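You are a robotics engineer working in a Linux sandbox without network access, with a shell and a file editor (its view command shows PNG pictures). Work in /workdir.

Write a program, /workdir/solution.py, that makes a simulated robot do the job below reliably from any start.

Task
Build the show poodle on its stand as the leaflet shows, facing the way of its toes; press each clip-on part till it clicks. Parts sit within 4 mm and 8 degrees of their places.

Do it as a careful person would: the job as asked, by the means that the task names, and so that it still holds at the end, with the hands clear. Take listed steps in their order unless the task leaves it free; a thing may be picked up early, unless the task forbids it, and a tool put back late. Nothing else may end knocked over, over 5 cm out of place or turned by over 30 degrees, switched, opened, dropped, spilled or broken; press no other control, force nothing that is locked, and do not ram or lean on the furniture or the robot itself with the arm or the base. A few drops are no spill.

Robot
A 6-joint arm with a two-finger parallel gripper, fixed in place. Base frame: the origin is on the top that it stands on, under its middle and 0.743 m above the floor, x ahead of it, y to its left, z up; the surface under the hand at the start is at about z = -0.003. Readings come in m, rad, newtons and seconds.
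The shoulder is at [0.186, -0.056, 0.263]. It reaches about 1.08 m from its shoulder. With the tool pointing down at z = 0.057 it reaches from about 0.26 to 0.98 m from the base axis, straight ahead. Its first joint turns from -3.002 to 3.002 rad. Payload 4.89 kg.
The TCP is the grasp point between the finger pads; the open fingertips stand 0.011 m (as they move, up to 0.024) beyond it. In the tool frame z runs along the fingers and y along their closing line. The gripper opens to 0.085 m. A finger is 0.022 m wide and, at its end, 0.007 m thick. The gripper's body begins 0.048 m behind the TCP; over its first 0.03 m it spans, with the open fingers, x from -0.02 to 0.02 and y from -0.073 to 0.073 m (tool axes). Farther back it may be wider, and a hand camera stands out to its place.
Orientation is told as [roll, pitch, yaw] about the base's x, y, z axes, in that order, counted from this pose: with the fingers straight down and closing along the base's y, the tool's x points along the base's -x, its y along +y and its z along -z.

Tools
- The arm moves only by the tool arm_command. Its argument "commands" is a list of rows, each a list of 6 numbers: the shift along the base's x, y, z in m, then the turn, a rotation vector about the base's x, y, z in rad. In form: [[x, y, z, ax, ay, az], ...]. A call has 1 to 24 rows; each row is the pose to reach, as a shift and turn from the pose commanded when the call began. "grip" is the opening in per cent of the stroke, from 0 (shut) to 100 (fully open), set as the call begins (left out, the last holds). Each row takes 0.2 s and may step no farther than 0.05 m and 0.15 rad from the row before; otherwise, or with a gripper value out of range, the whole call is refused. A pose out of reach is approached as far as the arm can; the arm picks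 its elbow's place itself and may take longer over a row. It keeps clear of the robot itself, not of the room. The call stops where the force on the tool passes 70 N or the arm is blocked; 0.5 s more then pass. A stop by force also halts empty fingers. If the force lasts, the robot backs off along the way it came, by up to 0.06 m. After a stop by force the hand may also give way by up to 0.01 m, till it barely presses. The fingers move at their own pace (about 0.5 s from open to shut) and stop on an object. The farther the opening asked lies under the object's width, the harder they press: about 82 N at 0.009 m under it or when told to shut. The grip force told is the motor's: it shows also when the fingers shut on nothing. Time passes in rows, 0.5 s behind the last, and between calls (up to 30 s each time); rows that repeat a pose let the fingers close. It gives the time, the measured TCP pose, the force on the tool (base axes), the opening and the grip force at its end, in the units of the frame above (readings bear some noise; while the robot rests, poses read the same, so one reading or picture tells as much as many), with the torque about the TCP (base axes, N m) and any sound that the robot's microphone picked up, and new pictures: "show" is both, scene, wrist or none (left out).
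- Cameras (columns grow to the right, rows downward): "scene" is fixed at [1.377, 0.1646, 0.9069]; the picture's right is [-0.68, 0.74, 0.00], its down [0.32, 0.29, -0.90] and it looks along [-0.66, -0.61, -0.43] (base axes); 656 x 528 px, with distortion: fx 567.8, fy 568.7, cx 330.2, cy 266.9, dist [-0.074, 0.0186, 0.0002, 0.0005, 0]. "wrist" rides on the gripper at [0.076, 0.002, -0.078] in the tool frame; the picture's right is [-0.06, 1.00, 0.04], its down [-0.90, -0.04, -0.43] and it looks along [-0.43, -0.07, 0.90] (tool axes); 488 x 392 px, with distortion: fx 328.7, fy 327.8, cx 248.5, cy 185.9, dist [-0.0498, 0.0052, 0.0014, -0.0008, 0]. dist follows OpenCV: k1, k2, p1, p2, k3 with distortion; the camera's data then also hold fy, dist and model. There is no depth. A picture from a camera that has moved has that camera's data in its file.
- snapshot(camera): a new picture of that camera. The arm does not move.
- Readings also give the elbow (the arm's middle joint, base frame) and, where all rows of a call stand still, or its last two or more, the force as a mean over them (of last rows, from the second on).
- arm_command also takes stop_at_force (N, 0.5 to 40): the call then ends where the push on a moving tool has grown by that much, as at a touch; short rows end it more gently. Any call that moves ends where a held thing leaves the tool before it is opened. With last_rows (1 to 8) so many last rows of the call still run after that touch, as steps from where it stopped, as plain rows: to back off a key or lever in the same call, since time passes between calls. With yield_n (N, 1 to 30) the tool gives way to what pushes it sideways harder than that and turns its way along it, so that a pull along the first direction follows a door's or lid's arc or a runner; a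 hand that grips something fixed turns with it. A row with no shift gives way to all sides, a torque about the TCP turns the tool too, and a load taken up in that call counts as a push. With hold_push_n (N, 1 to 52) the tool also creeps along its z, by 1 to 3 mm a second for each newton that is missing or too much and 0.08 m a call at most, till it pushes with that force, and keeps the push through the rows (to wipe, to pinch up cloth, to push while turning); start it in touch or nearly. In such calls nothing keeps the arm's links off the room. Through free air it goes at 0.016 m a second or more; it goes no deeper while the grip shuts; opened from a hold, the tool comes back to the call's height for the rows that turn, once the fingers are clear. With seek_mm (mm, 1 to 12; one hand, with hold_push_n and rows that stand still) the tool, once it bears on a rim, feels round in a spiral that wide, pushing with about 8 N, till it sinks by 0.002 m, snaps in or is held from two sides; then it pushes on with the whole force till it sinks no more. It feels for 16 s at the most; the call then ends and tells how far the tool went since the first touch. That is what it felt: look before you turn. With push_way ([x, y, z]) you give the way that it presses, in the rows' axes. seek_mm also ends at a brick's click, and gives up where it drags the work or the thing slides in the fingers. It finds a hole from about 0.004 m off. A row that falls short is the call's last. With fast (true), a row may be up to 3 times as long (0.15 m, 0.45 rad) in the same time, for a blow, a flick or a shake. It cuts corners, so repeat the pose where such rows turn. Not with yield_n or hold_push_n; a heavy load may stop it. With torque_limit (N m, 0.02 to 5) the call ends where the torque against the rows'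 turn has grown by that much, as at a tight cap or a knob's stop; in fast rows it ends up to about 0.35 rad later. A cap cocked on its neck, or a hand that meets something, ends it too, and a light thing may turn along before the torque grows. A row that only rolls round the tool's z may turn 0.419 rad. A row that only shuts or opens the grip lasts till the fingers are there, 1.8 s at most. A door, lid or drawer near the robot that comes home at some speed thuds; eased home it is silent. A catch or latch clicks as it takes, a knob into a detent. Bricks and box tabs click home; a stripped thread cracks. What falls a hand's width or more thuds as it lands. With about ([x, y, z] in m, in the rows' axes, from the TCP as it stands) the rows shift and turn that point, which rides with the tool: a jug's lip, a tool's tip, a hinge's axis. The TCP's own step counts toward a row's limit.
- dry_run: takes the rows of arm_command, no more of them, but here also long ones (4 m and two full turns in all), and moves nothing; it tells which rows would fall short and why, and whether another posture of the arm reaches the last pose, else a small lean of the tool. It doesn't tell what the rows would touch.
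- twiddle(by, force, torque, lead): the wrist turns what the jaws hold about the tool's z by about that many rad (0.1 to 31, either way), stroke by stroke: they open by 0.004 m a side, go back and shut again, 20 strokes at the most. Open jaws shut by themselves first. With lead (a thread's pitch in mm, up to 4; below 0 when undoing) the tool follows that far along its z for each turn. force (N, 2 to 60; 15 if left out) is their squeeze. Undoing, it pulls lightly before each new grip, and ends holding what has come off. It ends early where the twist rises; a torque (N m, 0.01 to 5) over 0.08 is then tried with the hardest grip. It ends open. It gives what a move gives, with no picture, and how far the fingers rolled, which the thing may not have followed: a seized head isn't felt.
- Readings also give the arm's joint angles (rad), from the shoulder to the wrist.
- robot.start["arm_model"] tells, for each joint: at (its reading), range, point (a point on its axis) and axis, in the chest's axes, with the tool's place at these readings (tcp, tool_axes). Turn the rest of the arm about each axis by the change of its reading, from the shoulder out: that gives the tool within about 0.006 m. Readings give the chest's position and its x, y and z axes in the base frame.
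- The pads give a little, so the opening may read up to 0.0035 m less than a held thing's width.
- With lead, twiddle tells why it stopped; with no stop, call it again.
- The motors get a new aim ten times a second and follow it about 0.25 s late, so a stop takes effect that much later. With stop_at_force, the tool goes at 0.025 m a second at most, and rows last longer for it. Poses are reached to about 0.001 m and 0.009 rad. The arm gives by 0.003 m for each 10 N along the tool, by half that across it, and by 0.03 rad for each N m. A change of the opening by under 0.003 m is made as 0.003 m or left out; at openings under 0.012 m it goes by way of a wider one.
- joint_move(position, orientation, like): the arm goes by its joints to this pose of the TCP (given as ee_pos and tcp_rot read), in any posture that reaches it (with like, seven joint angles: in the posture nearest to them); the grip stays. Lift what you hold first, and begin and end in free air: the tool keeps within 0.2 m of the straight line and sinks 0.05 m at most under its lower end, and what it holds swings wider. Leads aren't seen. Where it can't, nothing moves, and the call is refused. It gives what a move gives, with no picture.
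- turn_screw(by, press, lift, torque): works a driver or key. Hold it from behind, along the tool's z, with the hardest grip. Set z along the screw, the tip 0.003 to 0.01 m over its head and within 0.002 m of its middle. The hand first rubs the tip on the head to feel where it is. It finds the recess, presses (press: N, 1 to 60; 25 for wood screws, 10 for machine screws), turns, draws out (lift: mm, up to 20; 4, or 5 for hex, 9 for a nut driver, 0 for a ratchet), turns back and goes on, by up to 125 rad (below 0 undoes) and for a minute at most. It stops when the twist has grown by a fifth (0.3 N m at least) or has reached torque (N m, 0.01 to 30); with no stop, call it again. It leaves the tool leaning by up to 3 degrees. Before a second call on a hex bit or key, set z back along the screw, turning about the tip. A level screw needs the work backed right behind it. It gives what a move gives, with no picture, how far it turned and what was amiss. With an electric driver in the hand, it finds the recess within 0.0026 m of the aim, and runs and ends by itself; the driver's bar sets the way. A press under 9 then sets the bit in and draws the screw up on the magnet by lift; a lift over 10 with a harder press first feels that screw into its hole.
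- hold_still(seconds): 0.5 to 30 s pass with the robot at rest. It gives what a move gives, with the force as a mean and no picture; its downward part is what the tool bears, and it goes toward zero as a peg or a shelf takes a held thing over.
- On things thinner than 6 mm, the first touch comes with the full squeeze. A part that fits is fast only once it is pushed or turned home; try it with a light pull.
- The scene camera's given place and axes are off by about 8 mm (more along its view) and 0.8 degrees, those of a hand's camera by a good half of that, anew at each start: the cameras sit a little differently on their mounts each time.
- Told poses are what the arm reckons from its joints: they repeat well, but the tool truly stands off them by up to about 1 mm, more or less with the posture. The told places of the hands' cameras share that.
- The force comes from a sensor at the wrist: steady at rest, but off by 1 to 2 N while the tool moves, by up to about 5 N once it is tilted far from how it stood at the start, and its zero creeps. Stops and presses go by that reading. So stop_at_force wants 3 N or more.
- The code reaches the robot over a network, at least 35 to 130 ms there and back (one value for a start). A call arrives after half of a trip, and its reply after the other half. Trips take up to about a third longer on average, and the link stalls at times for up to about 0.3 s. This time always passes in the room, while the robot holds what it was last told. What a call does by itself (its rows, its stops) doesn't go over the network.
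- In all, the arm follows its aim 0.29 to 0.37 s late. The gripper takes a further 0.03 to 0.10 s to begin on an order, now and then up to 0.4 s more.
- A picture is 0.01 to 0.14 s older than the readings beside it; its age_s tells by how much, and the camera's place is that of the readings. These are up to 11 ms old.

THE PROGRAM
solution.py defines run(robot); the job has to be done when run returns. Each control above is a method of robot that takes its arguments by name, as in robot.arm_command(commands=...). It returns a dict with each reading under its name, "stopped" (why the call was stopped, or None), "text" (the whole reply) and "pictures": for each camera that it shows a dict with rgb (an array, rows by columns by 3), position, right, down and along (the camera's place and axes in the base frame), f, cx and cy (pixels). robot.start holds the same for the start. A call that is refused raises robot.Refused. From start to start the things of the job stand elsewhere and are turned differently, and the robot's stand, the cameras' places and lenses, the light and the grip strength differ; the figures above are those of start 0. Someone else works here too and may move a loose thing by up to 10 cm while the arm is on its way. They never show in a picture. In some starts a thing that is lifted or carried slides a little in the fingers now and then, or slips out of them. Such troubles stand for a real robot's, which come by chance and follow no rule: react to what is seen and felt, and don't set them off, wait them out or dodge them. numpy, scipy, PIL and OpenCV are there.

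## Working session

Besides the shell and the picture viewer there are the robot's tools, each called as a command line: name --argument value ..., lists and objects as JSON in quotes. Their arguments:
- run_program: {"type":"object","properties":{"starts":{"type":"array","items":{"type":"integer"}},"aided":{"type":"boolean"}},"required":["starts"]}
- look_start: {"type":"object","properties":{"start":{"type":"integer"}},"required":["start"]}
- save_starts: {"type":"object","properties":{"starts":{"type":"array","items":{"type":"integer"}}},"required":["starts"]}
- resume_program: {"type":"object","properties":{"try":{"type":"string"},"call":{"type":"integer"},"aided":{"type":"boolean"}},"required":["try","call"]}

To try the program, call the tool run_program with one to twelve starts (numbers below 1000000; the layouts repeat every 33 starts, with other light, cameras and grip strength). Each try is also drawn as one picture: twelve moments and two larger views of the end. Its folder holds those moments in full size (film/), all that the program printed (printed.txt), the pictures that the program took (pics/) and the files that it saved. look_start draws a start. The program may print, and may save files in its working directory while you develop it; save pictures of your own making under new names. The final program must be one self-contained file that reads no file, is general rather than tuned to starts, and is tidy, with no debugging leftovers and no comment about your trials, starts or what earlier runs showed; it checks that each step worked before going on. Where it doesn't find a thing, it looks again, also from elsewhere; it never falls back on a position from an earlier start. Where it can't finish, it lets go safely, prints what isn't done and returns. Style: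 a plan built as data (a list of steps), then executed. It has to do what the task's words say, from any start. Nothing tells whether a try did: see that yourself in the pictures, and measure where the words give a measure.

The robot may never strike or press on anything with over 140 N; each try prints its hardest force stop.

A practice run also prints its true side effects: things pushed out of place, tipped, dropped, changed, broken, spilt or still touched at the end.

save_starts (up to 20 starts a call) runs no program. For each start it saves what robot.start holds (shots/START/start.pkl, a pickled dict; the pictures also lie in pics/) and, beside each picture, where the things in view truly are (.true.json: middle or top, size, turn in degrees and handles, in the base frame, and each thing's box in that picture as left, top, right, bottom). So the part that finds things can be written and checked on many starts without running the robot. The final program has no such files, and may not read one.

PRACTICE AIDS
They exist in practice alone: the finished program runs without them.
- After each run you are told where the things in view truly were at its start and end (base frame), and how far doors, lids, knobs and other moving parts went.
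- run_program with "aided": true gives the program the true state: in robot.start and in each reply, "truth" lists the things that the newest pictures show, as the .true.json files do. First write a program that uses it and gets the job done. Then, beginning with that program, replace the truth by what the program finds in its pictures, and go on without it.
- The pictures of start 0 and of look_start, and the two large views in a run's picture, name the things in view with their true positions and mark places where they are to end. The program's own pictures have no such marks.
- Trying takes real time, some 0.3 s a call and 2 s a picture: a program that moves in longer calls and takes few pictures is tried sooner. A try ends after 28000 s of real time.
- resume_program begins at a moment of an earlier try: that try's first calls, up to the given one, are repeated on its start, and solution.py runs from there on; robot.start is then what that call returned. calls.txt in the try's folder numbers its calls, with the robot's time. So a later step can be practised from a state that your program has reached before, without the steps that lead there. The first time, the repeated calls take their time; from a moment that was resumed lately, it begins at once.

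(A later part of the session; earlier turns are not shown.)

```bash
cd /workdir && ls && wc -l src/*.py dev/* && cat src/60_build.py
```

```text
dev
pics
runs
shots
solution.py
src
start0
    91 src/00_head.py
    46 src/10_solids.py
   140 src/15_parts.py
   234 src/20_vision.py
    55 src/30_mats.py
   184 src/32_find.py
    77 src/40_kin.py
    34 src/42_hand.py
    95 src/44_room.py
   206 src/46_arm.py
   210 src/50_survey.py
   349 src/60_build.py
    16 dev/brief.py
     7 dev/build.sh
    83 dev/debug.py
    14 dev/draw.py
     7 dev/ed.py
    63 dev/exp_survey.py
   110 dev/fitshape.py
    13 dev/geo.py
    38 dev/hooks.py
    34 dev/lib0.py
     4 dev/load.py
    16 dev/mont.py
    51 dev/show.py
    33 dev/t_find.py
    16 dev/things0.py
    14 dev/tr.py
  2240 total
# ----------------------------------------------------------------------------------- building

# A step puts a part on `seat` (mm, in the frame of the part `carrier`). It meets its pin `entry` mm
# above the seat, and is clear of everything `clear` mm above it.
Step = namedtuple("Step", "kind carrier seat entry clear")

PLAN = [
    *[Step(CUFF, STAND, (x, y, 32.5), 49.5, 49.5) for x, y in FEET],
    *[Step(HIND_LEG, STAND, (x, y, 60.5), 21.5, 21.5) for x, y in FEET[:2]],
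    *[Step(FORELEG, STAND, (x, y, 60.5), 21.5, 21.5) for x, y in FEET[2:]],
    Step(BODY, STAND, (0, 0, 122.5), 12.5, 12.5),
    Step(NECK, BODY, (58, 0, 57.5), 58, 58),
    Step(MANE, BODY, (58, 0, 57.5), 42, 58),
    Step(COLLAR, BODY, (58, 0, 79.5), 20, 36),
    Step(HEAD, BODY, (58, 0, 99.5), 16, 16),
    *[Step(EAR, HEAD, (0, y, 2.6), 18, 40) for y in (36, -36)],
    Step(TOPKNOT, HEAD, (0, 0, 39.8), 12.2, 12.2),
    Step(TAIL, BODY, (-68, 0, 57.5), 13, 13),
    Step(POMPOM, TAIL, (0, 0, 36), 11, 11),
]
CARRIERS = {step.carrier for step in PLAN}

Grasp = namedtuple("Grasp", "merit tool width opening direct")
MAX_SLANT = np.radians(33)  # between the fingers and a part's axis, for fitting it
CLIP_FORCE = 58.0


def jaw_frames(thing):
    """Tool axes for taking the thing, each with the point to take it at and a handicap."""
    kind, axis = thing.kind, thing.axis
    point = thing.world(kind.grip * EZ)
    if kind.jaws:
        lines = [(thing.pose.R @ turn(roll * EX) @ heading(np.radians(jaw)), point, 6 * abs(roll))
                 for jaw in kind.jaws for roll in (0, 0.25, -0.25, 0.5, -0.5)]
    elif abs(axis[2]) > 0.8:
        lines = [(line, point + kind.aside * np.cross(line, axis), 0)
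                 for line in (thing.pose.R @ heading(angle) for angle in np.arange(24) * np.pi / 12)]
    else:
        level = unit(np.cross(axis, EZ))
        lines = [(side * turn(roll * axis) @ level, point + offset * MM * axis, 5 * abs(roll) + 0.3 * abs(offset))
                 for side in (1, -1) for roll in (0, 0.2, -0.2, 0.4, -0.4) for offset in (0, 6, -6)]
        lines += [(side * axis, thing.centre + offset * MM * level, 2 + 0.3 * abs(offset))
                  for side in (1, -1) for offset in (0, 3.5, -3.5, 7, -7)]
    for line, place, handicap in lines:
        down = -axis if axis[2] > 0.8 else unit(line * line[2] - EZ)
        for pitch in np.radians([0, 12, -12, 22, -22, 31, -31, 45, -45, 60, -60]):
            z = turn(pitch * line) @ unit(down - line * (down @ line))
            yield np.c_[np.cross(line, z), line, z], place, handicap


def grasps(thing, arm):
    """Ways to take the thing, the best first: with room round the fingers, and fit to set it upright."""
    obstacles, cloud, found = arm.room.obstacles(thing), thing.cloud, []
    for R, point, handicap in jaw_frames(thing):
        slant = angle_between(R[:, 2], -thing.axis)
        for depth in MM * np.array([9, 6, 3.5, 1.5, -0.5]):
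            width = np.ptp(pinched((cloud - point) @ R, depth))
            tool = Pose(point + R[:, 2] * (depth - tip_reach(min(width, STROKE))), R)
            if width > STROKE - 0.005 or arm.linkage.joints(tool) is None:
                break
            if obstacles.above(tool, width, obstacles.floor)[0] < 0.5 * MM:
                continue
            pads, rest = obstacles.above(thing.pose.inverse() @ tool, width + 0.01, lambda points: 0)
            can_stand = pads > 0.5 * MM and rest > 4 * MM
            stages = 0 if slant < MAX_SLANT and can_stand else 1 if can_stand else 2
            merit = (-handicap - 5 * stages - 3 * min(slant, MAX_SLANT) - 1.5 * min(slant, 1.4) ** 2
                     - 1.5 * angle_between(R[:, 2], -EZ) ** 2
                     - 0.1 * (9 - depth / MM) - 0.4 * max(3.5 - depth / MM, 0) - 0.15 * arm.effort(tool))
            found.append(Grasp(merit, tool, width, None, stages == 0))
    rated = []
    for grasp in sorted(found, key=lambda grasp: -grasp.merit):
        if len(rated) > 40 and grasp.merit + 8 < max(other.merit for other in rated) - 3:
            break
        shut = obstacles.to_hand(grasp.tool, grasp.width)
        if shut < -4 * MM:
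            continue
        back = backed_off(grasp.tool, 0.025)
        spare, opening = max((min(arm.clearance(grasp.tool, gap, obstacles), obstacles.to_hand(back, gap),
                                  obstacles.to_points(grasp.tool, gap, cloud), shut, 4 * MM), gap)
                             for gap in np.minimum(grasp.width + MM * np.array([16, 10, 6]), STROKE))
        if spare > -4 * MM:
            rated.append(grasp._replace(opening=opening, merit=grasp.merit + 2 * spare / MM + 4 * min(spare / MM, 0)))
    return sorted(rated, key=lambda grasp: -grasp.merit)


def backed_off(tool, distance):
    return tool.shifted(-distance * tool.R[:, 2])


class Builder:
    """Carries out the steps."""

    def __init__(self, robot):
        self.room = Room()
        self.arm = Arm(robot, self.room)
        self.lookout = Lookout(self.arm, self.room)
        self.failed_grasps, self.unclicked = [], []

    def carry_out(self, step):
        """Takes a part, stands it up if need be, fits it and checks it; tries again where that goes wrong."""
        arm, reason = self.arm, "it could not be brought to its place"
        for _ in range(12):
            clicks = arm.clicks
            try:
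                try:
                    if arm.load:
                        self.set_down()
                    self.pick(step, *self.choose(step.kind))
                    thing = self.fit(step)
                except Dropped as dropped:
                    reason, thing = dropped, dropped.thing
                    arm.grip(arm.gap + 0.03)
                    arm.follow([backed_off(arm.pose, 0.05)], 0.01)
                if thing and self.confirm(step, thing, clicks):
                    return
            except Trouble as trouble:
                reason = trouble
        raise Trouble(f"{step.kind.name}: {reason}")

    def choose(self, kind):
        """A loose part of this kind, freshly measured, with its pictures."""
        for _ in range(6):
            self.lookout.find_missing(kind)
            parts = [thing for thing in self.room.loose if thing.kind is kind]
            if not parts:
                break
            thing = min(parts, key=self.awkwardness)
            views = self.lookout.measure(thing)
            if views:
                return thing, views
        raise Lost(f"no {kind.name} was found")

    def awkwardness(self, thing):
        space = self.room.obstacles(thing).tree.query(thing.cloud)[0].min()
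        return length(thing.centre) - 10 * min(space, 0.03) - (thing.axis[2] > 0.9) - 10 * thing.centre[2]

    def best_grasps(self, step, thing):
        """The grasps in order of merit; those that failed before, or do not allow the fit, drop back."""
        options = [grasp._replace(merit=grasp.merit - 10 * sum(
            length(tool.p - grasp.tool.p) < 5 * MM and np.abs(np.diag(tool.R.T @ grasp.tool.R)).min() > 0.96
            for tool in self.failed_grasps)) for grasp in grasps(thing, self.arm)[:150]]
        while options:
            options.sort(key=lambda grasp: grasp.merit)
            grasp = options.pop()
            if grasp.direct and not self.seatings(step, thing.at(grasp.tool.inverse() @ thing.pose), grasp.width, 12):
                options.append(grasp._replace(merit=grasp.merit - 5, direct=False))
            else:
                yield grasp

    def pick(self, step, thing, views):
        arm = self.arm
        for grasp in itertools.islice(self.best_grasps(step, thing), 60):
            rise = max(-grasp.tool.inverse()(thing.cloud)[:, 2].min() + tip_reach(grasp.opening), 0)
            ready = backed_off(grasp.tool, min(rise, 0.045) + 0.012)
            if arm.travel(ready, grasp.opening):
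                break
        else:
            raise Trouble("there is no way to take it")
        view, seen = arm.picture(), thing.at(thing.pose)
        others = [other for other in self.room.things if other is not thing]
        adjust([seen], views + [view], ties(2 * MM, 0.03), others, (4, 2.5, 2))
        if agreement(seen, [view], others) < 0.45:
            raise Trouble("it has moved")
        goal = grasp.tool.shifted(seen.centre - thing.centre)
        thing.pose = seen.pose
        if not self.close_on(thing, grasp, goal):
            self.failed_grasps.append(goal)
            arm.grip(grasp.opening)
            arm.follow([ready], 0.01)
            raise Trouble("the fingers did not get hold of it")
        self.room.loose.remove(thing)
        arm.load = thing.at(arm.pose.inverse() @ thing.pose)
        arm.load.nudge(-EY * np.mean(pinched(arm.load.cloud, tip_reach(arm.gap))))
        arm.follow([arm.pose.shifted(0.016 * EZ)], 0.006)
        arm.follow(arm.linkage.sweep(arm.joints, arm.raised(arm.pose, arm.pose.p[2] + 0.02)), 0.015)
        self.lookout.measure_load(arm.picture())

    def close_on(self, thing, grasp, goal):
        """Brings the open fingers round the part and shuts them; tells whether they hold it."""
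        arm = self.arm
        if not arm.feel_to(goal, 0.004, 6):
            return False
        arm.settle(goal, 0.8 * MM)
        arm.grip(grasp.width - 0.011)
        return -4 < (grasp.width - arm.gap) / MM < (11 if thing.kind.soft else 6) and arm.reading["grasp_force"] > 5

    def let_go(self, opening):
        """Opens the fingers and draws the hand back from the part; gives the part."""
        arm = self.arm
        thing, arm.load = arm.load.at(arm.held.pose), None
        arm.grip(opening)
        arm.follow([backed_off(arm.pose, 0.048)], 0.01)
        return thing

    def placings(self, load, gap, poses, rise):
        """Those of a held part's poses that leave room for the hand: (pose, opening), the best first."""
        arm, obstacles, rated = self.arm, self.room.obstacles(), []
        opening = min(max(gap, np.ptp(pinched(load.cloud, tip_reach(gap)))) + 0.01, STROKE)
        for pose in poses:
            tool = pose @ load.pose.inverse()
            effort = max(arm.effort(tool), arm.effort(tool.shifted(rise * EZ)), arm.effort(backed_off(tool, 0.05)))
            spare = min(obstacles.to_hand(tool, gap), 8 * MM) if effort < np.inf else 0
            for at in (tool, tool.shifted(rise * EZ), backed_off(tool, 0.03)):
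                if spare > 0:
                    spare = min(spare, arm.clearance(at, opening, obstacles))
            if spare > 0:
                rated.append((spare / MM - 0.4 * effort, pose, opening))
        return [entry[1:] for entry in sorted(rated, key=lambda entry: -entry[0])]

    def seatings(self, step, load, gap, turns):
        yaws = [0] if step.kind.jaws else np.arange(turns) * 2 * np.pi / turns
        seat = self.seat(step) @ Pose(R=np.eye(3) if step.kind.jaws else turn(-EZ * bearing(load.pose.R[1])))
        return self.placings(load, gap, [seat @ Pose(R=turn(yaw * EZ)) for yaw in yaws], step.clear * MM * load.scale + 0.015)

    def resting_places(self):
        """Where the held part can be put down, upright if the grasp allows: (pose, opening, upright).

        A long part is laid across the arm's reach, where the wrist can take it either way round.
        """
        arm, load = self.arm, self.arm.load
        level = unit(np.cross(load.axis, EY)) if abs(load.axis[1]) < 0.7 else EZ
        for lean in np.radians(load.kind.leans):
            up = np.cos(lean) * load.axis - np.sin(lean) * level * np.sign(level[2])
            rest = load.at(Pose(R=swing(up, EZ) @ load.pose.R))
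            rest.nudge(-np.r_[rest.centre[:2], rest.cloud[:, 2].min()])
            for spot in self.room.free_spots(length(rest.cloud[:, :2]).max(), arm.pose.p, arm.linkage.base):
                poses = [Pose(spot, turn(yaw * EZ)) @ rest.pose for yaw in np.arange(16) * np.pi / 8]
                outward = heading(bearing(spot - arm.linkage.base))
                poses = [pose for pose in poses if abs(pose.R[:, 0 if load.kind.jaws else 2] @ outward) < 0.6]
                for pose, opening in self.placings(load, arm.gap, poses, 0.025)[:3]:
                    yield pose, opening, lean == 0

    def set_down(self):
        """Puts the held part on a free spot."""
        arm = self.arm
        for pose, opening, upright in self.resting_places():
            above = pose.shifted(0.025 * EZ) @ arm.load.pose.inverse()
            if arm.travel(above):
                self.lookout.measure_load(arm.picture())
                tool = self.tool_for(pose) if upright else pose @ arm.load.pose.inverse()
                if arm.feel_to(tool.shifted(4 * MM * EZ), 0.004, 5):
                    arm.follow([tool.shifted(-1.5 * MM * EZ)], 0.001, stop_at_force=3)
                    self.room.loose.append(self.let_go(opening))
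                    return
                arm.follow([above], 0.01)
        raise Trouble("there is no place to put it down")

    def tool_for(self, seat):
        """The tool pose that brings the held part to the seat; a round part keeps its turn."""
        held = self.arm.held
        R = seat.R if held.kind.jaws else swing(held.axis, seat.R[:, 2]) @ held.pose.R
        return Pose(seat.p, R) @ self.arm.load.pose.inverse()

    def seat(self, step):
        carrier = next(thing for thing in self.room.built if thing.kind is step.carrier)
        return Pose(carrier.world(np.array(step.seat) * MM), carrier.pose.R)

    def fit(self, step):
        """Sets the held part on its pin, pushes it home and gives it; None if this grasp does not allow that."""
        arm = self.arm
        if angle_between(arm.load.axis, -EZ) > MAX_SLANT + 0.1:
            return None
        clear = step.clear * MM * self.room.scale + 0.015
        for pose, opening in self.seatings(step, arm.load, arm.gap, 36)[:8]:
            if arm.travel(pose.shifted(clear * EZ) @ arm.load.pose.inverse()):
                break
        else:
            return None
        for _ in range(3):
            home = self.align(step)
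            idle = arm.force
            if self.thread(step, home, idle):
                arm.push(idle, CLIP_FORCE if step.kind.clips else 3, home.p[2] - 0.007)
                arm.ease(idle)
                return self.let_go(opening)
            arm.follow([arm.pose.shifted((home.p[2] + clear - arm.pose.p[2]) * EZ)], 0.005)
        raise Trouble("it would not go onto its pin")

    def align(self, step):
        """Brings the held part's bore just over its pin, by sight; gives the tool's pose for the seated part."""
        arm, entry = self.arm, step.entry * MM * self.room.scale
        for height in (entry + 0.005, entry + 0.003):
            view = arm.picture()
            self.lookout.measure_load(view)
            if not self.lookout.measure_model([view], [arm.held]):
                arm.follow([arm.pose.shifted(0.04 * EZ)], 0.01)
                self.lookout.find_model()
                raise Trouble("the stand has moved")
            home = self.tool_for(self.seat(step))
            arm.settle(home.shifted(height * EZ), 0.5 * MM)
        return home

    def thread(self, step, home, idle):
        """Slides the held part down its pin, feeling for the bore if need be; tells whether it got near its seat."""
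        arm, entry = self.arm, step.entry * MM * self.room.scale
        if not arm.feel_to(home.shifted((entry - 0.006) * EZ), 0.0015, 6):
            arm.rest(4, hold_push_n=8, seek_mm=4, push_way=[0, 0, -1])
        for _ in range(4):
            arm.ease(idle)
            above = arm.pose.p[2] - home.p[2]
            if above < 0.005:
                return True
            arm.follow([arm.pose.shifted((0.002 - above) * EZ)], 0.003, stop_at_force=12)
        return False

    def confirm(self, step, thing, clicks):
        """Looks whether the part that left the hand sits in its place, and presses it if it has not clicked."""
        room, seat = self.room, self.seat(step)
        over_seat = length((thing.pose.p - seat.p)[:2]) < 0.015
        seen = over_seat and self.lookout.measure_seated(thing.at(seat), np.arange(0, step.entry + 4, 4) * MM)
        if not seen:
            room.missing.append(thing)
            return False
        skew = length(rotvec_of(seen.pose.R @ seat.R.T)) if step.kind.jaws else angle_between(seen.axis, seat.R[:, 2])
        clicked = self.arm.clicks > clicks
        if not clicked and (length(seen.pose.p - seat.p) > (0.006 if step.kind.clips else 0.003) or skew > 0.1):
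            room.loose.append(seen)
            return False
        yaw = bearing(seen.pose.R[:, 0]) if step.kind.jaws else 0
        room.built.append(seen.at(Pose(seen.pose.p, turn(yaw * EZ)) if step.kind in CARRIERS else seat))
        if step.kind.clips and not clicked and not self.press_on(room.built[-1]):
            self.unclicked.append(step.kind.name)
        return True

    def press_on(self, thing):
        """Presses a seated part with the fingertips, astride any pin on its top; tells whether it clicked."""
        arm, obstacles = self.arm, self.room.obstacles(thing)
        gap = 0.0 if thing.kind.soft or thing.kind is BODY else 0.008
        cloud = thing.kind.cloud * thing.scale
        top = cloud[(np.abs(cloud[:, 0]) < 0.011) & (np.abs(cloud[:, 1] - gap / 2 - 0.004) < 0.004), 2].max()
        tools = [thing.pose @ Pose((top + tip_reach(gap)) * EZ, turn(yaw * EZ) @ TOOL_DOWN) for yaw in np.arange(16) * np.pi / 8]
        clicks = arm.clicks
        for tool in sorted(tools, key=lambda tool: -min(arm.clearance(tool, gap, obstacles), 0.01) + 0.001 * arm.effort(tool))[:6]:
            if arm.travel(tool.shifted(0.025 * EZ), gap):
                arm.settle(tool.shifted(0.015 * EZ), 0.5 * MM)
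                idle = arm.force
                arm.follow([tool.shifted(0.002 * EZ)], 0.003, stop_at_force=6)
                arm.push(idle, CLIP_FORCE, tool.p[2] - 0.012)
                arm.ease(idle)
                arm.follow([tool.shifted(0.04 * EZ)], 0.01)
                break
        return arm.clicks > clicks


def run(robot):
    builder = Builder(robot)
    builder.lookout.survey([step.kind for step in PLAN])
    for step in PLAN:
        builder.carry_out(step)
```

```bash
cd /workdir && cat src/00_head.py src/10_solids.py src/15_parts.py
```

```text
"""Builds the show poodle on its stand, as its leaflet shows.

The hand camera surveys the bench and is calibrated on what it sees. Parts are found by fitting
the outlines of their shapes to the pictures. A part that lies is first stood up on a free spot;
then it is taken from above, measured in the hand, set on its pin and pressed home.
"""
import itertools
from collections import namedtuple
from functools import cached_property

import cv2
import numpy as np
from scipy import ndimage
from scipy.spatial import ConvexHull, cKDTree
from scipy.spatial.transform import Rotation

MM = 0.001
EX, EY, EZ = np.eye(3)
TOOL_DOWN = np.diag([-1.0, 1.0, -1.0])


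class Trouble(Exception):
    """Something did not work out; it may be tried again."""


class Lost(Exception):
    """Something that the job needs is nowhere to be seen."""


# ---------------------------------------------------------------------------------- geometry

def unit(v):
    v = np.asarray(v, float)
    return v / np.maximum(np.linalg.norm(v, axis=-1, keepdims=True), 1e-12)


def length(v):
    return np.linalg.norm(v, axis=-1)


def turn(rotvec):
    return Rotation.from_rotvec(rotvec).as_matrix()


def rotvec_of(matrix):
    return Rotation.from_matrix(matrix).as_rotvec()


def heading(angle):
    return np.array([np.cos(angle), np.sin(angle), 0.0])


def bearing(v):
    return float(np.arctan2(v[1], v[0]))


def angle_between(a, b):
    return float(np.arccos(np.clip(unit(a) @ unit(b), -1, 1)))


def swing(a, b):
    """The shortest rotation that takes direction a to direction b."""
    axis = np.cross(a, b)
    if length(axis) < 1e-9:
        axis = np.cross(a, EX if abs(unit(a)[0]) < 0.9 else EY)
    return turn(unit(axis) * angle_between(a, b))


class Pose:
    """A rigid transform."""

    def __init__(self, p=(0, 0, 0), R=None):
        self.p = np.array(p, float)
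        self.R = np.eye(3) if R is None else np.array(R, float)

    def __matmul__(self, other):
        return Pose(self.p + self.R @ other.p, self.R @ other.R)

    def __call__(self, points):
        return np.asarray(points) @ self.R.T + self.p

    def inverse(self):
        return Pose(-self.R.T @ self.p, self.R.T)

    def shifted(self, shift):
        return Pose(self.p + shift, self.R)

    def towards(self, other, share):
        return Pose(self.p + share * (other.p - self.p), turn(share * rotvec_of(other.R @ self.R.T)) @ self.R)


# ------------------------------------------------------------------------------------ shapes

class Piece:
    """A convex piece of a shape, given in mm. With `facing` it is the flat mouth of a bore."""

    def __init__(self, points, colour, facing=None):
        self.points = np.asarray(points, float) * MM
        self.colour = colour
        self.facing = facing
        self.centre = (self.points.min(0) + self.points.max(0)) / 2
        self.radius = length(self.points - self.centre).max()

    @cached_property
    def planes(self):
        return np.unique(ConvexHull(self.points).equations.round(6), axis=0)


def lathe(profile, colour, at=(0, 0, 0), axis=EZ, facing=None, sides=32):
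    """A turned piece from its (height, radius) pairs."""
    angles = np.arange(sides) * 2 * np.pi / sides
    rings = [np.c_[r * np.cos(angles), r * np.sin(angles), np.full(sides, z)] for z, r in profile]
    return Piece(np.vstack(rings) @ swing(EZ, axis).T + at, colour, facing)


def ball(radius, half_height, middle, colour, low=-np.inf, high=np.inf, at=(0, 0, 0), rings=11):
    """A spheroid round height `middle`, cut off at the heights `low` and `high`."""
    ends = np.arcsin(np.clip((np.array([low, high]) - middle) / half_height, -0.999, 0.999))
    return lathe([(middle + half_height * np.sin(a), radius * np.cos(a)) for a in np.linspace(*ends, rings)], colour, at)


def pin(radius, low, high, colour="steel", at=(0, 0, 0)):
    return lathe([(low, radius), (high - radius, radius), (high, radius / 2)], colour, at, sides=16)


def mouth(radius, height, side):
    return lathe([(height, radius)], "bore", facing=side * EZ)


def block(xs, ys, zs, colour):
    return Piece(list(itertools.product(xs, ys, zs)), colour)


def joined(pieces):
    return Piece(np.vstack([piece.points for piece in pieces]) / MM, pieces[0].colour)


class Kind:
    """A sort of part: upright, its axis is z and its underside lies at z = 0.

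    grip: height (mm) at which it is taken; aside: how far (mm) off the pads' middle; leans: angles
    (degrees) of its axis in its ways of resting; jaws: closing directions (degrees), where it is not
    round; clips: whether it clicks; reversible: whether it is alike at both ends.
    """

    def __init__(self, name, pieces, grip=0, leans=(0,), aside=0, jaws=None, clips=False, reversible=False):
        self.name, self.pieces, self.grip, self.aside = name, pieces, grip * MM, aside * MM
        self.leans, self.jaws, self.clips, self.reversible = leans, jaws, clips, reversible
        self.colour = pieces[0].colour
        self.soft = self.colour == "yellow"
        self.points = np.vstack([piece.points for piece in pieces])
        self.centre = (self.points.min(0) + self.points.max(0)) / 2
        self.radius = length(self.points - self.centre).max()

    @cached_property
    def cloud(self):
        """Points all over the surface, a few mm apart."""
        points, spacing = [], max(2.5 * MM, self.radius / 30)
        for piece in self.pieces:
            if piece.facing is None:
                for a, b, c in piece.points[ConvexHull(piece.points).simplices]:
                    shares = np.linspace(0, 1, int(max(length(b - a), length(c - a), length(c - b)) * 1.5 / spacing) + 2)
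                    u, v = (grid.reshape(-1, 1) for grid in np.meshgrid(shares, shares))
                    points.append(a + u * (b - a) + u * v * (c - b))
        points = np.vstack(points)
        return points[np.unique((points / spacing).round(), axis=0, return_index=True)[1]]


def stand_pieces():
    pieces = [joined([lathe([(3.2, 15), (15, 15)], "plate", (x, y, 0)) for x in (-89.6, 89.6) for y in (-39.7, 39.7)])]
    for x, y in FEET:
        pieces += [lathe([(15, 12), (19.6, 13.8), (30, 9.8), (32.5, 9)], "pink", (x, y, 0)), pin(3, 32.5, 82, at=(x, y, 0))]
        pieces += [ball(5.35, 5.35, 19.3, "pink", at=(x + ahead, y + aside, 0), rings=7)
                   for ahead, aside in ((15.6, 0), (12.8, 7), (12.8, -7))]
    return pieces


def body_pieces():
    sections = [(-83.5, 7, 6, 38), (-80, 15, 13, 37.5), (-72, 24, 19.5, 36.5), (-58, 27.5, 22.5, 36), (-40, 26, 21, 37.2),
                (-20, 22.5, 18.4, 39), (0, 24.2, 21.4, 36.5), (20, 27, 24.6, 34.3), (40, 28.6, 25, 34.6),
                (58, 28.5, 25, 35), (72, 24.3, 22, 36), (80, 17.6, 16.5, 36.4), (85.3, 9.5, 7, 37)]
    angles = np.arange(32) * np.pi / 16
    rings = [np.c_[np.full(32, x), wide * np.cos(angles), z + high * np.sin(angles)] for x, wide, high, z in sections]
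    return ([Piece(np.vstack(rings[a:b + 1]), "pink") for a, b in ((6, 12), (5, 6), (4, 5), (0, 4))]
            + [lathe([(0, 10.8), (30, 10.8)], "pink", (x, y, 0)) for x, y in FEET]
            + [lathe([(45, 16), (57.5, 16)], "pink", (58, 0, 0)), pin(4, 57.5, 115.5, at=(58, 0, 0)),
               lathe([(45, 8.7), (57.5, 8.7)], "pink", (-68, 0, 0)), pin(2.6, 57.5, 70.5, at=(-68, 0, 0))])


def head_pieces():
    return [lathe([(0, 14.4), (8.7, 21), (20, 23), (32, 20.2), (39.8, 13.2)], "pink"),
            lathe([(10, 13.4), (52.2, 8.55)], "pink", (0, 0, 15.4), EX), block((-5, 5), (-41, 41), (0, 2.6), "pink"),
            pin(2.6, 39.8, 52), pin(2.6, 2.6, 20.6, at=(0, 36, 0)), pin(2.6, 2.6, 20.6, at=(0, -36, 0)),
            ball(4, 4, 18.4, "steel", at=(53.2, 0, 0), rings=7)]


def leg_pieces(thigh):
    return [lathe(thigh, "pink"), lathe([(0, 8.6), thigh[0]], "pink"), pin(3.6, 62, 74.4, "pink"), mouth(3.4, 0, -1)]


def ring_pieces(outside, bore, height):
    return [outside, mouth(bore, height, 1), mouth(bore, 0, -1)]


FEET = ((-55, 18), (-55, -18), (55, 18), (55, -18))
STAND = Kind("stand", stand_pieces(), jaws=())
CUFF = Kind("ankle cuff", ring_pieces(ball(16.9, 18.3, 14, "yellow", 0, 28), 3.3, 28), 14, (0, 90), reversible=True)
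HIND_LEG = Kind("hind leg", leg_pieces([(27.2, 8.6), (43.5, 15.25), (54.2, 16.6), (62.2, 13.9)]), 50, (0, 82), clips=True)
FORELEG = Kind("foreleg", leg_pieces([(26.4, 8.6), (58.2, 11), (62.1, 10.6)]), 50, (0, 88), clips=True)
BODY = Kind("body", body_pieces(), 36, jaws=(90, -90), clips=True)
NECK = Kind("neck", ring_pieces(lathe([(0, 11), (42, 11)], "pink"), 4.35, 42), 25, (0, 90), reversible=True)
MANE = Kind("mane ring", ring_pieces(ball(29.15, 16.75, 11, "yellow", 0, 22), 11.5, 22), 11, reversible=True)
COLLAR = Kind("collar", ring_pieces(lathe([(0, 16.55), (11, 16.55)], "red"), 11.5, 11), 7, (0, 90), reversible=True)
HEAD = Kind("head", head_pieces(), 20, jaws=(63, -63, 117, -117), clips=True)
EAR = Kind("ear", [ball(12.1, 21.9, 16.4, "yellow", 0), mouth(3, 0, -1)], 18, (0, 88), aside=4, clips=True)
TOPKNOT = Kind("topknot", [ball(21.4, 16.1, 12, "yellow", 0), mouth(3, 0, -1)], 12, (0, 180), clips=True)
TAIL = Kind("tail", [lathe([(0, 7.05), (19.7, 6.6), (36, 5.1)], "pink"), pin(2.6, 36, 47), mouth(3, 0, -1)], 16, (0, 91),
            clips=True)
POMPOM = Kind("pompom", [ball(15, 15, 12.5, "yellow", 0), mouth(3, 0, -1)], 12.5, (0, 90, 135, 180), clips=True)


class Thing:
    """A part of some kind, at a pose and in the kit's size."""

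    def __init__(self, kind, pose, scale=1.0):
        self.kind, self.pose, self.scale = kind, pose, scale
        self.pieces = kind.pieces

    def at(self, pose):
        return Thing(self.kind, pose, self.scale)

    def world(self, points):
        return self.pose(np.asarray(points) * self.scale)

    def local(self, points):
        return self.pose.inverse()(points) / self.scale

    @property
    def centre(self):
        return self.world(self.kind.centre)

    @property
    def axis(self):
        return self.pose.R[:, 2]

    @property
    def cloud(self):
        return self.world(self.kind.cloud)

    def nudge(self, shift, rotvec=(0, 0, 0), growth=0.0):
        centre, R = self.centre + shift, turn(rotvec) @ self.pose.R
        self.scale += growth
        self.pose = Pose(centre - R @ self.kind.centre * self.scale, R)

    def squash(self, way):
        """Flattens the outline along `way`, as the fingers do to a soft part."""
        way = self.pose.R.T @ way
        self.pieces = [Piece((piece.points - 0.12 * np.outer((piece.points - self.kind.centre) @ way, way)) / MM,
                             piece.colour, piece.facing) for piece in self.kind.pieces]

    def shows_in(self, view):
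        return bool(view.holds(view.project(self.world(self.kind.points[::8]))).any())

    def overlaps(self, other, eye):
        a, b = self.centre - eye, other.centre - eye
        return angle_between(a, b) < 1.2 * (self.kind.radius / length(a) + other.kind.radius / length(b))

    def contains(self, points, margin=0.0):
        local = self.local(points)
        inside = np.zeros(len(local), bool)
        for piece in self.pieces:
            near = length(local - piece.centre) < piece.radius + margin
            if piece.facing is None and near.any():
                inside[near] |= (local[near] @ piece.planes[:, :3].T + piece.planes[:, 3]).max(1) < margin
        return inside
```

```bash
cd /workdir && cat src/40_kin.py src/42_hand.py src/44_room.py src/46_arm.py
```

```text
# ----------------------------------------------------------------------------------- the arm

class Linkage:
    """The arm's geometry, in the posture with the elbow up and the wrist outward."""

    UPPER, FORE, SIDE, WRIST, TOOL = 0.425, 0.392, 0.134, 0.100, 0.242

    def __init__(self, start):
        model = start["arm_model"]
        self.base = np.add(start["chest position"], model["point"][0])
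        self.limits = np.delete(np.array(model["range"], float), 2, 0) + [0.06, -0.06]
        self.limits[2, 0] = 0.25
        self.limits[4, 0] = 0.3
        self.limits[4, 1] = np.pi - 0.3

    def joints(self, pose):
        """The joint angles that give this tool pose, or None."""
        x, _, z = pose.R.T
        centre = pose.p - self.TOOL * z - self.base
        if length(centre[:2]) < self.SIDE + 0.02:
            return None
        pan = bearing(centre) - np.arcsin(self.SIDE / length(centre[:2]))
        out, side = heading(pan), heading(pan + np.pi / 2)
        pitch = np.arctan2(z @ out, z[2]) % (2 * np.pi) - np.pi / 2
        link = np.sin(pitch) * out + np.cos(pitch) * EZ
        far, high = (centre - self.WRIST * link) @ out, centre[2] - self.WRIST * link[2]
        cosine = (far ** 2 + high ** 2 - self.UPPER ** 2 - self.FORE ** 2) / (2 * self.UPPER * self.FORE)
        if abs(cosine) >= 1:
            return None
        elbow = np.arccos(cosine)
        lift = np.arctan2(far, high) - np.arctan2(self.FORE * np.sin(elbow), self.UPPER + self.FORE * cosine)
        angles = np.array([pan, lift, elbow, lift + elbow + np.pi / 2 - pitch, np.arccos(np.clip(z @ side, -1, 1)),
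                           np.arctan2(pose.R[:, 1] @ link, -x @ link)])
        return angles if np.all((angles > self.limits[:, 0]) & (angles < self.limits[:, 1])) else None

    def chain(self, angles):
        """The tool pose at these angles, and the links as (end, end, radius)."""
        pan, lift, elbow, bend, cant, roll = angles
        out, side = heading(pan), heading(pan + np.pi / 2)
        upper, fore, link, drop = (np.sin(a) * out + np.cos(a) * EZ for a in
                                   (lift, lift + elbow, lift + elbow + np.pi / 2 - bend, lift + elbow + np.pi - bend))
        knee = self.base + self.UPPER * upper
        wrist = knee + self.FORE * fore
        centre = wrist + self.SIDE * side + self.WRIST * link
        z = np.sin(cant) * drop + np.cos(cant) * side
        x = -np.cos(roll) * link - np.sin(roll) * np.cross(z, link)
        links = [(self.base + 0.138 * side, knee + 0.138 * side, 0.062), (knee + 0.138 * side, knee, 0.062),
                 (knee, wrist, 0.048), (wrist - 0.02 * side, wrist + self.SIDE * side, 0.048),
                 (centre - 0.125 * link, centre, 0.048), (centre - 0.025 * z, centre + 0.11 * z, 0.048)]
        return Pose(centre + self.TOOL * z, np.c_[x, np.cross(z, x), z]), links

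    def sweep(self, first, last):
        """Tool poses from one set of joint angles to another."""
        count = int(np.ceil(max(np.abs((last - first) * [22, 20, 14, 8, 8, 7.5]).max(), 1)))
        return [self.chain(first + (last - first) * (k + 1) / count)[0] for k in range(count)]


def rows_through(start, poses, step, spin=0.14):
    """Poses from `start` through `poses`, at most `step` and `spin` apart."""
    path = []
    for pose in poses:
        count = int(np.ceil(max(length(pose.p - start.p) / step, length(rotvec_of(pose.R @ start.R.T)) / spin, 1)))
        path += [start.towards(pose, (k + 1) / count) for k in range(count)]
        start = pose
    return path


def as_commands(start, poses):
    """Rows for these poses; their turns count on past half a circle."""
    rows, before = [], np.zeros(3)
    for pose in poses:
        short = rotvec_of(pose.R @ start.R.T)
        before = min(short, short - 2 * np.pi * unit(short), key=lambda rotvec: length(rotvec - before))
        rows.append(np.r_[pose.p - start.p, before].tolist())
    return rows


STROKE = 0.085


def tip_reach(gap):
    """How far the fingertips stand beyond the TCP at this opening."""
    return np.sqrt(0.0567 ** 2 - (gap / 2 - 0.0055) ** 2) - 0.032


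def hand_boxes(gap):
    """The hand as boxes (low and high corner, tool frame), to be mirrored in y; the pad comes first."""
    y, tip = gap / 2 / MM, tip_reach(gap) / MM
    return MM * np.array([
        [(-11, y, tip - 14), (11, y + 8, tip)],
        [(-11, y, tip - 38), (11, y + 14, tip - 14)],
        [(-19, y - 2, tip - 55), (19, y + 29, tip - 36)],
        [(-20, 0.6 * y, -48), (20, 70, tip - 55)],
        [(-20, -70, -95), (20, 70, -48)],
        [(-52, -40, -145), (40, 40, -82)],
        [(30, -28, -135), (100, 28, -76)],
        [(-54, -45, -270), (54, 45, -115)]])


def pinched(points, tip):
    """Where the pads, which reach to `tip`, meet these points (tool frame) along the closing line."""
    between = points[(np.abs(points[:, 0]) < 0.011) & (np.abs(points[:, 2] - tip + 0.018) < 0.019), 1]
    return between.min(initial=0), between.max(initial=0)


def fingers(tool, gap):
    """The fingers as a thing that blocks the hand camera's sight."""
    boxes = hand_boxes(gap)[:3] / MM + [[-1], [1]]
    return Thing(Kind("fingers", [block(*(box * [1, side, 1]).T, "steel") for box in boxes for side in (1, -1)]), tool)


class Room:
    """What is known of the bench and the things on it."""

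    def __init__(self):
        self.bench, self.scale = 0.0, 1.0
        self.mats, self.leaflet = [], None
        self.built, self.loose, self.missing = [], [], []
        self.pegs = np.zeros((0, 3))

    @property
    def things(self):
        return self.built + self.loose

    def floor(self, points):
        on_mat = np.zeros(np.shape(points)[:-1], bool)
        for mat in self.mats:
            on_mat |= mat.beyond(points) < Mat.RIM_WIDTH
        height = Mat.FELT * on_mat
        if self.built:
            plate = STAND.pieces[0].points.max(0)
            height = np.where(np.all(np.abs(self.built[0].local(points)[..., :2]) < plate[:2], -1), plate[2] * self.scale, height)
        return self.bench + height

    def obstacles(self, without=None):
        solid = [thing.cloud for thing in self.things + [self.leaflet] if thing not in (None, without)]
        solid += [self.pegs + 2 * MM * heading(angle) + share * Mat.PEG * EZ for angle in np.arange(4) * np.pi / 2 for share in (0.5, 1)]
        return Obstacles(np.vstack([mat.rim for mat in self.mats] + solid), self.floor)

    def model(self):
        """The stand with all that is built on it, as one thing."""
        stand = self.built[0]
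        pieces = [Piece(stand.local(thing.world(piece.points)) / MM, piece.colour)
                  for thing in self.built for piece in thing.pieces if piece.facing is None]
        return Thing(Kind("model", pieces), stand.pose, stand.scale)

    def move_model(self, pose):
        before = self.built[0].pose
        change = Pose(pose.p, turn(rotvec_of(pose.R @ before.R.T))) @ Pose(-before.p)
        for thing in self.built:
            thing.pose = change @ thing.pose

    def free_spots(self, radius, near, base):
        """Clear, level places within easy reach for setting a part down, the best first."""
        corners = np.vstack([mat.pose(np.c_[mat.half * [(1, 1), (1, -1), (-1, 1), (-1, -1)], np.zeros(4)]) for mat in self.mats])
        chart = Chart(corners.mean(0), 0.45, 0.01)
        points = chart.points(self.floor(chart.points(0.0)))
        hull = ConvexHull(corners[:, :2]).equations
        space = cKDTree(self.obstacles().points[:, :2]).query(chart.xy)[0]
        reach = length(chart.xy - base[:2])
        score = (np.minimum(space, radius + 0.05) + 1.5 * (points[..., 2] - self.bench) - 0.04 * length(points - near)
                 - 0.3 * np.maximum(np.abs(reach - 0.58) - 0.17, 0))
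        score[((chart.xy @ hull[:, :2].T + hull[:, 2]).max(-1) > -0.025) | (space < radius + 0.008)] = -1
        return [points[cell] for cell in chart.peaks(score, 0.03, -0.5, 8)]


class Obstacles:
    """Measures how far the arm and what it carries stay from a cloud of points and the floor."""

    MARGINS = MM * np.array([1, 1.5, 3, 4, 5, 8, 8, 8])
    CORNERS = np.array(list(itertools.product((0, 1), repeat=3)))

    def __init__(self, points, floor):
        self.points, self.floor = np.vstack([points, (0, 0, -9)]), floor
        self.tree = cKDTree(self.points)

    @classmethod
    def to_points(cls, tool, gap, points):
        local = tool.inverse()(points)
        local[:, 1] = np.abs(local[:, 1])
        boxes = hand_boxes(gap)
        return min(np.maximum(low - local, local - high).max(1).min(initial=1) - margin
                   for (low, high), margin in zip(boxes, cls.MARGINS))

    @classmethod
    def above(cls, tool, gap, floor):
        """The hand's spare height over a floor, for the pads and for the rest."""
        corners = hand_boxes(gap)[:, cls.CORNERS, np.arange(3)]
        corners = tool(np.concatenate([corners, corners * [1, -1, 1]], 1))
        spare = (corners[..., 2] - floor(corners)).min(1) - cls.MARGINS
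        return spare[0], spare[1:].min()

    def to_hand(self, tool, gap):
        return self.to_points(tool, gap, self.points[length(self.points - tool((0.02, 0, -0.06))) < 0.14])

    def to_links(self, links):
        ends = np.array([link[:2] for link in links])
        points = np.linspace(ends[:, 0], ends[:, 1], 10)
        spare = np.minimum(self.tree.query(points, distance_upper_bound=0.12)[0], points[..., 2] - self.floor(points))
        return (spare - [link[2] + 0.012 for link in links]).min()

    def to_load(self, thing):
        points = thing.world(thing.kind.cloud[::3])
        return min(self.tree.query(points, distance_upper_bound=0.04)[0].min(), (points[:, 2] - self.floor(points)).min())


class Dropped(Trouble):
    """The held part has left the fingers."""

    def __init__(self, thing):
        super().__init__(f"the {thing.kind.name} slipped out of the fingers")
        self.thing = thing


class Arm:
    """Moves the robot clear of what the room holds. `load` is the held thing, in the tool frame."""

    GIVE = np.array([0.15, 0.15, 0.38]) * MM  # for each newton

    def __init__(self, robot, room):
        self.robot, self.room = robot, room
        self.reading = robot.start
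        self.linkage, self.camera = Linkage(robot.start), Camera()
        self.load, self.clicks = None, 0
        self.mount = self.pose.inverse() @ self.picture().told

    @property
    def pose(self):
        return Pose(self.reading["ee_pos"], Rotation.from_euler("xyz", self.reading["tcp_rot"]).as_matrix() @ TOOL_DOWN)

    @property
    def gap(self):
        return min(self.reading["finger_gap"], STROKE)

    @property
    def force(self):
        return np.array(self.reading["contact_force"])

    @property
    def joints(self):
        solved = self.linkage.joints(self.pose)
        return np.delete(self.reading["joint angles"], 2) if solved is None else solved

    @property
    def held(self):
        thing = self.load.at(self.pose @ self.load.pose)
        if thing.kind.soft:
            thing.squash(self.pose.R[:, 1])
        return thing

    def picture(self):
        view = View(self.robot.snapshot(camera="wrist")["pictures"]["wrist"], self.camera)
        view.add_screen(fingers(self.pose, self.gap))
        if self.room.leaflet:
            view.add_screen(self.room.leaflet)
        return view

    def command(self, rows, **options):
        self.reading = self.robot.arm_command(commands=rows, **options)
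        self.clicks += any(sound in str(self.reading.get("heard")) for sound in ("snap", "click"))
        if self.load and self.reading["grasp_force"] < 3:
            thing, self.load = self.held, None
            raise Dropped(thing)
        return not self.reading["stopped"]

    def rest(self, rows=2, **options):
        return self.command([[0.0] * 6] * rows, **options)

    def grip(self, gap):
        self.rest(3, grip=float(np.clip(100 * gap / STROKE, 0, 100)))

    def follow(self, poses, step=0.048, **options):
        """Goes straight from pose to pose; tells whether it got there without a stop."""
        start = self.pose
        path = rows_through(start, poses, step) + poses[-1:]
        for first in range(0, len(path), 21):
            part = path[first:first + 21]
            if not self.command(as_commands(start, part), **options) or length(part[-1].p - self.pose.p) > 0.02:
                return False
            start = part[-1]
        return True

    def feel_to(self, goal, step, force):
        """Goes gently to the goal, on past mere brushes; False if something stands in the way."""
        idle = self.force
        for _ in range(3):
            if self.follow([goal], step, stop_at_force=force) or length(goal.p - self.pose.p) < 1.5 * MM:
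                return True
            if length(self.force - idle) > force:
                break
        return False

    def settle(self, goal, tolerance):
        """Takes out what is left between the tool and its goal."""
        for _ in range(3):
            if length(goal.p - self.pose.p) < tolerance and length(rotvec_of(goal.R @ self.pose.R.T)) < 0.005:
                break
            self.follow([goal], 0.01)

    def shift(self, shift):
        self.follow([self.pose.shifted(shift)], 0.01)

    def push(self, idle, force, lowest):
        """Pushes straight down, bit by bit, up to this force over the `idle` reading or till it clicks."""
        clicks = self.clicks
        for _ in range(25):
            felt = self.force - idle
            if self.clicks > clicks or felt[2] > force or self.pose.p[2] < lowest:
                break
            self.shift(self.GIVE * np.r_[felt[:2], -np.clip(force - felt[2], 3, 7)])

    def ease(self, idle):
        """Gives way till hardly any force is left on the tool."""
        for _ in range(4):
            if length(self.force - idle) < 2.5:
                break
            self.shift(self.GIVE * (self.force - idle))

    def allows(self, poses):
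        """Whether the robot can go through these poses without meeting itself."""
        chosen = [poses[k] for k in np.unique(np.linspace(0, len(poses) - 1, 24).round().astype(int))]
        try:
            return "would fall short" not in self.robot.dry_run(commands=as_commands(self.pose, chosen))
        except self.robot.Refused:
            return False

    def clearance(self, tool, gap, obstacles):
        """The least spare room round hand and arm at this pose; the pads may come near the floor."""
        joints = self.linkage.joints(tool)
        if joints is None:
            return -1.0
        pads, rest = obstacles.above(tool, gap, obstacles.floor)
        return min(8 * pads, rest, obstacles.to_hand(tool, gap), obstacles.to_links(self.linkage.chain(joints)[1]))

    def raised(self, pose, height):
        """Joint angles for the pose lifted to this height, drawn to mid-reach as far as need be."""
        lifted = pose.shifted(EZ * max(height - pose.p[2], 0))
        outward = (lifted.p - self.linkage.TOOL * pose.R[:, 2] - self.linkage.base) * [1, 1, 0]
        for share in np.linspace(0, 1, 11):
            joints = self.linkage.joints(lifted.shifted(share * (0.5 * unit(outward) - outward)))
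            if joints is not None:
                return joints
        return None

    def route(self, goal, gap):
        """A free way to the goal, as low as the things on the bench allow, or None."""
        start, obstacles, gap = self.pose, self.room.obstacles(), max(gap, self.gap)

        def spare(pose):
            room = self.clearance(pose, gap, obstacles)
            return min(room, obstacles.to_load(self.load.at(pose @ self.load.pose))) if self.load else room

        ends = [(pose, spare(pose)) for pose in (start, goal)]

        def free(pose):
            return spare(pose) > min([0.02] + [room - 0.002 + 0.12 * length(pose.p - end.p) for end, room in ends])

        low = max(start.p[2], goal.p[2])
        for height, detour in [(height, False) for height in np.arange(low, max(low + 0.01, 0.5), 0.04)] + [(0.42, True)]:
            stops = [self.joints, self.raised(start, height), self.raised(goal, height), self.linkage.joints(goal)]
            if stops[-1] is None:
                return None
            if detour:
                stops[2:2] = [np.r_[stop[0], 0.1, 1.45, 1.55, np.pi / 2, stop[5]] for stop in (stops[0], stops[-1])]
            stops = [stop for stop in stops if stop is not None]
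            path = [pose for pair in itertools.pairwise(stops) for pose in self.linkage.sweep(*pair)]
            if all(free(pose) for pose in rows_through(start, path, 0.025)) and self.allows(path):
                return path
        return None

    def travel(self, goal, gap=None):
        """Goes to the goal through free air, opening to `gap` on the way; False if there is no way."""
        path = self.route(goal, gap or 0)
        if path is None:
            return False
        if not self.follow(path, **({} if gap is None else {"grip": float(100 * gap / STROKE)})):
            raise Trouble(f"the arm was stopped on its way ({self.reading['stopped']})")
        return True

    def effort(self, goal):
        """The largest turn of a joint on the way to the goal; infinite if it is out of reach."""
        joints = self.linkage.joints(goal)
        return np.inf if joints is None else np.abs(joints - self.joints).max()

    def eye_pose(self, target, distance, azimuth, slant):
        """The tool pose that aims the camera at the target, towards `azimuth` and `slant` off plumb."""
        along = np.sin(slant) * heading(azimuth) - np.cos(slant) * EZ
        right = heading(azimuth + np.pi / 2)
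        return Pose(target - distance * along, np.c_[right, np.cross(along, right), along]) @ self.mount.inverse()

    def look(self, target, distance, count, slants=(0.35, 0.6, 0.85), known=(), subject=None):
        """Pictures of the target from directions well apart from each other and from `known` views."""
        obstacles, blockers = self.room.obstacles(), self.room.obstacles(subject).tree
        options = []
        for azimuth, slant, extra in itertools.product(np.arange(16) * np.pi / 8, slants, (0, 0.05, 0.12, 0.2)):
            tool = self.eye_pose(target, distance + extra, azimuth, slant)
            if self.clearance(tool, STROKE, obstacles) > 0.018:
                way = unit(tool(self.mount.p) - target)
                sight = blockers.query(target + np.arange(0.035, distance + extra, 0.01)[:, None] * way)[0].min()
                options.append((tool, way, -4 * extra - 50 * max(0.018 - sight, 0)))
        views = []
        while options and len(views) < count:
            ways = [view.pose.p - target for view in (*known, *views)]
            options.sort(key=lambda option: option[2] - 0.08 * self.effort(option[0])
                         + min([1.2] + [angle_between(option[1], way) for way in ways]))
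            if self.travel(options.pop()[0], None if self.load else STROKE):
                views.append(self.picture())
                if self.load:
                    views[-1].add_screen(self.held)
        return views
```

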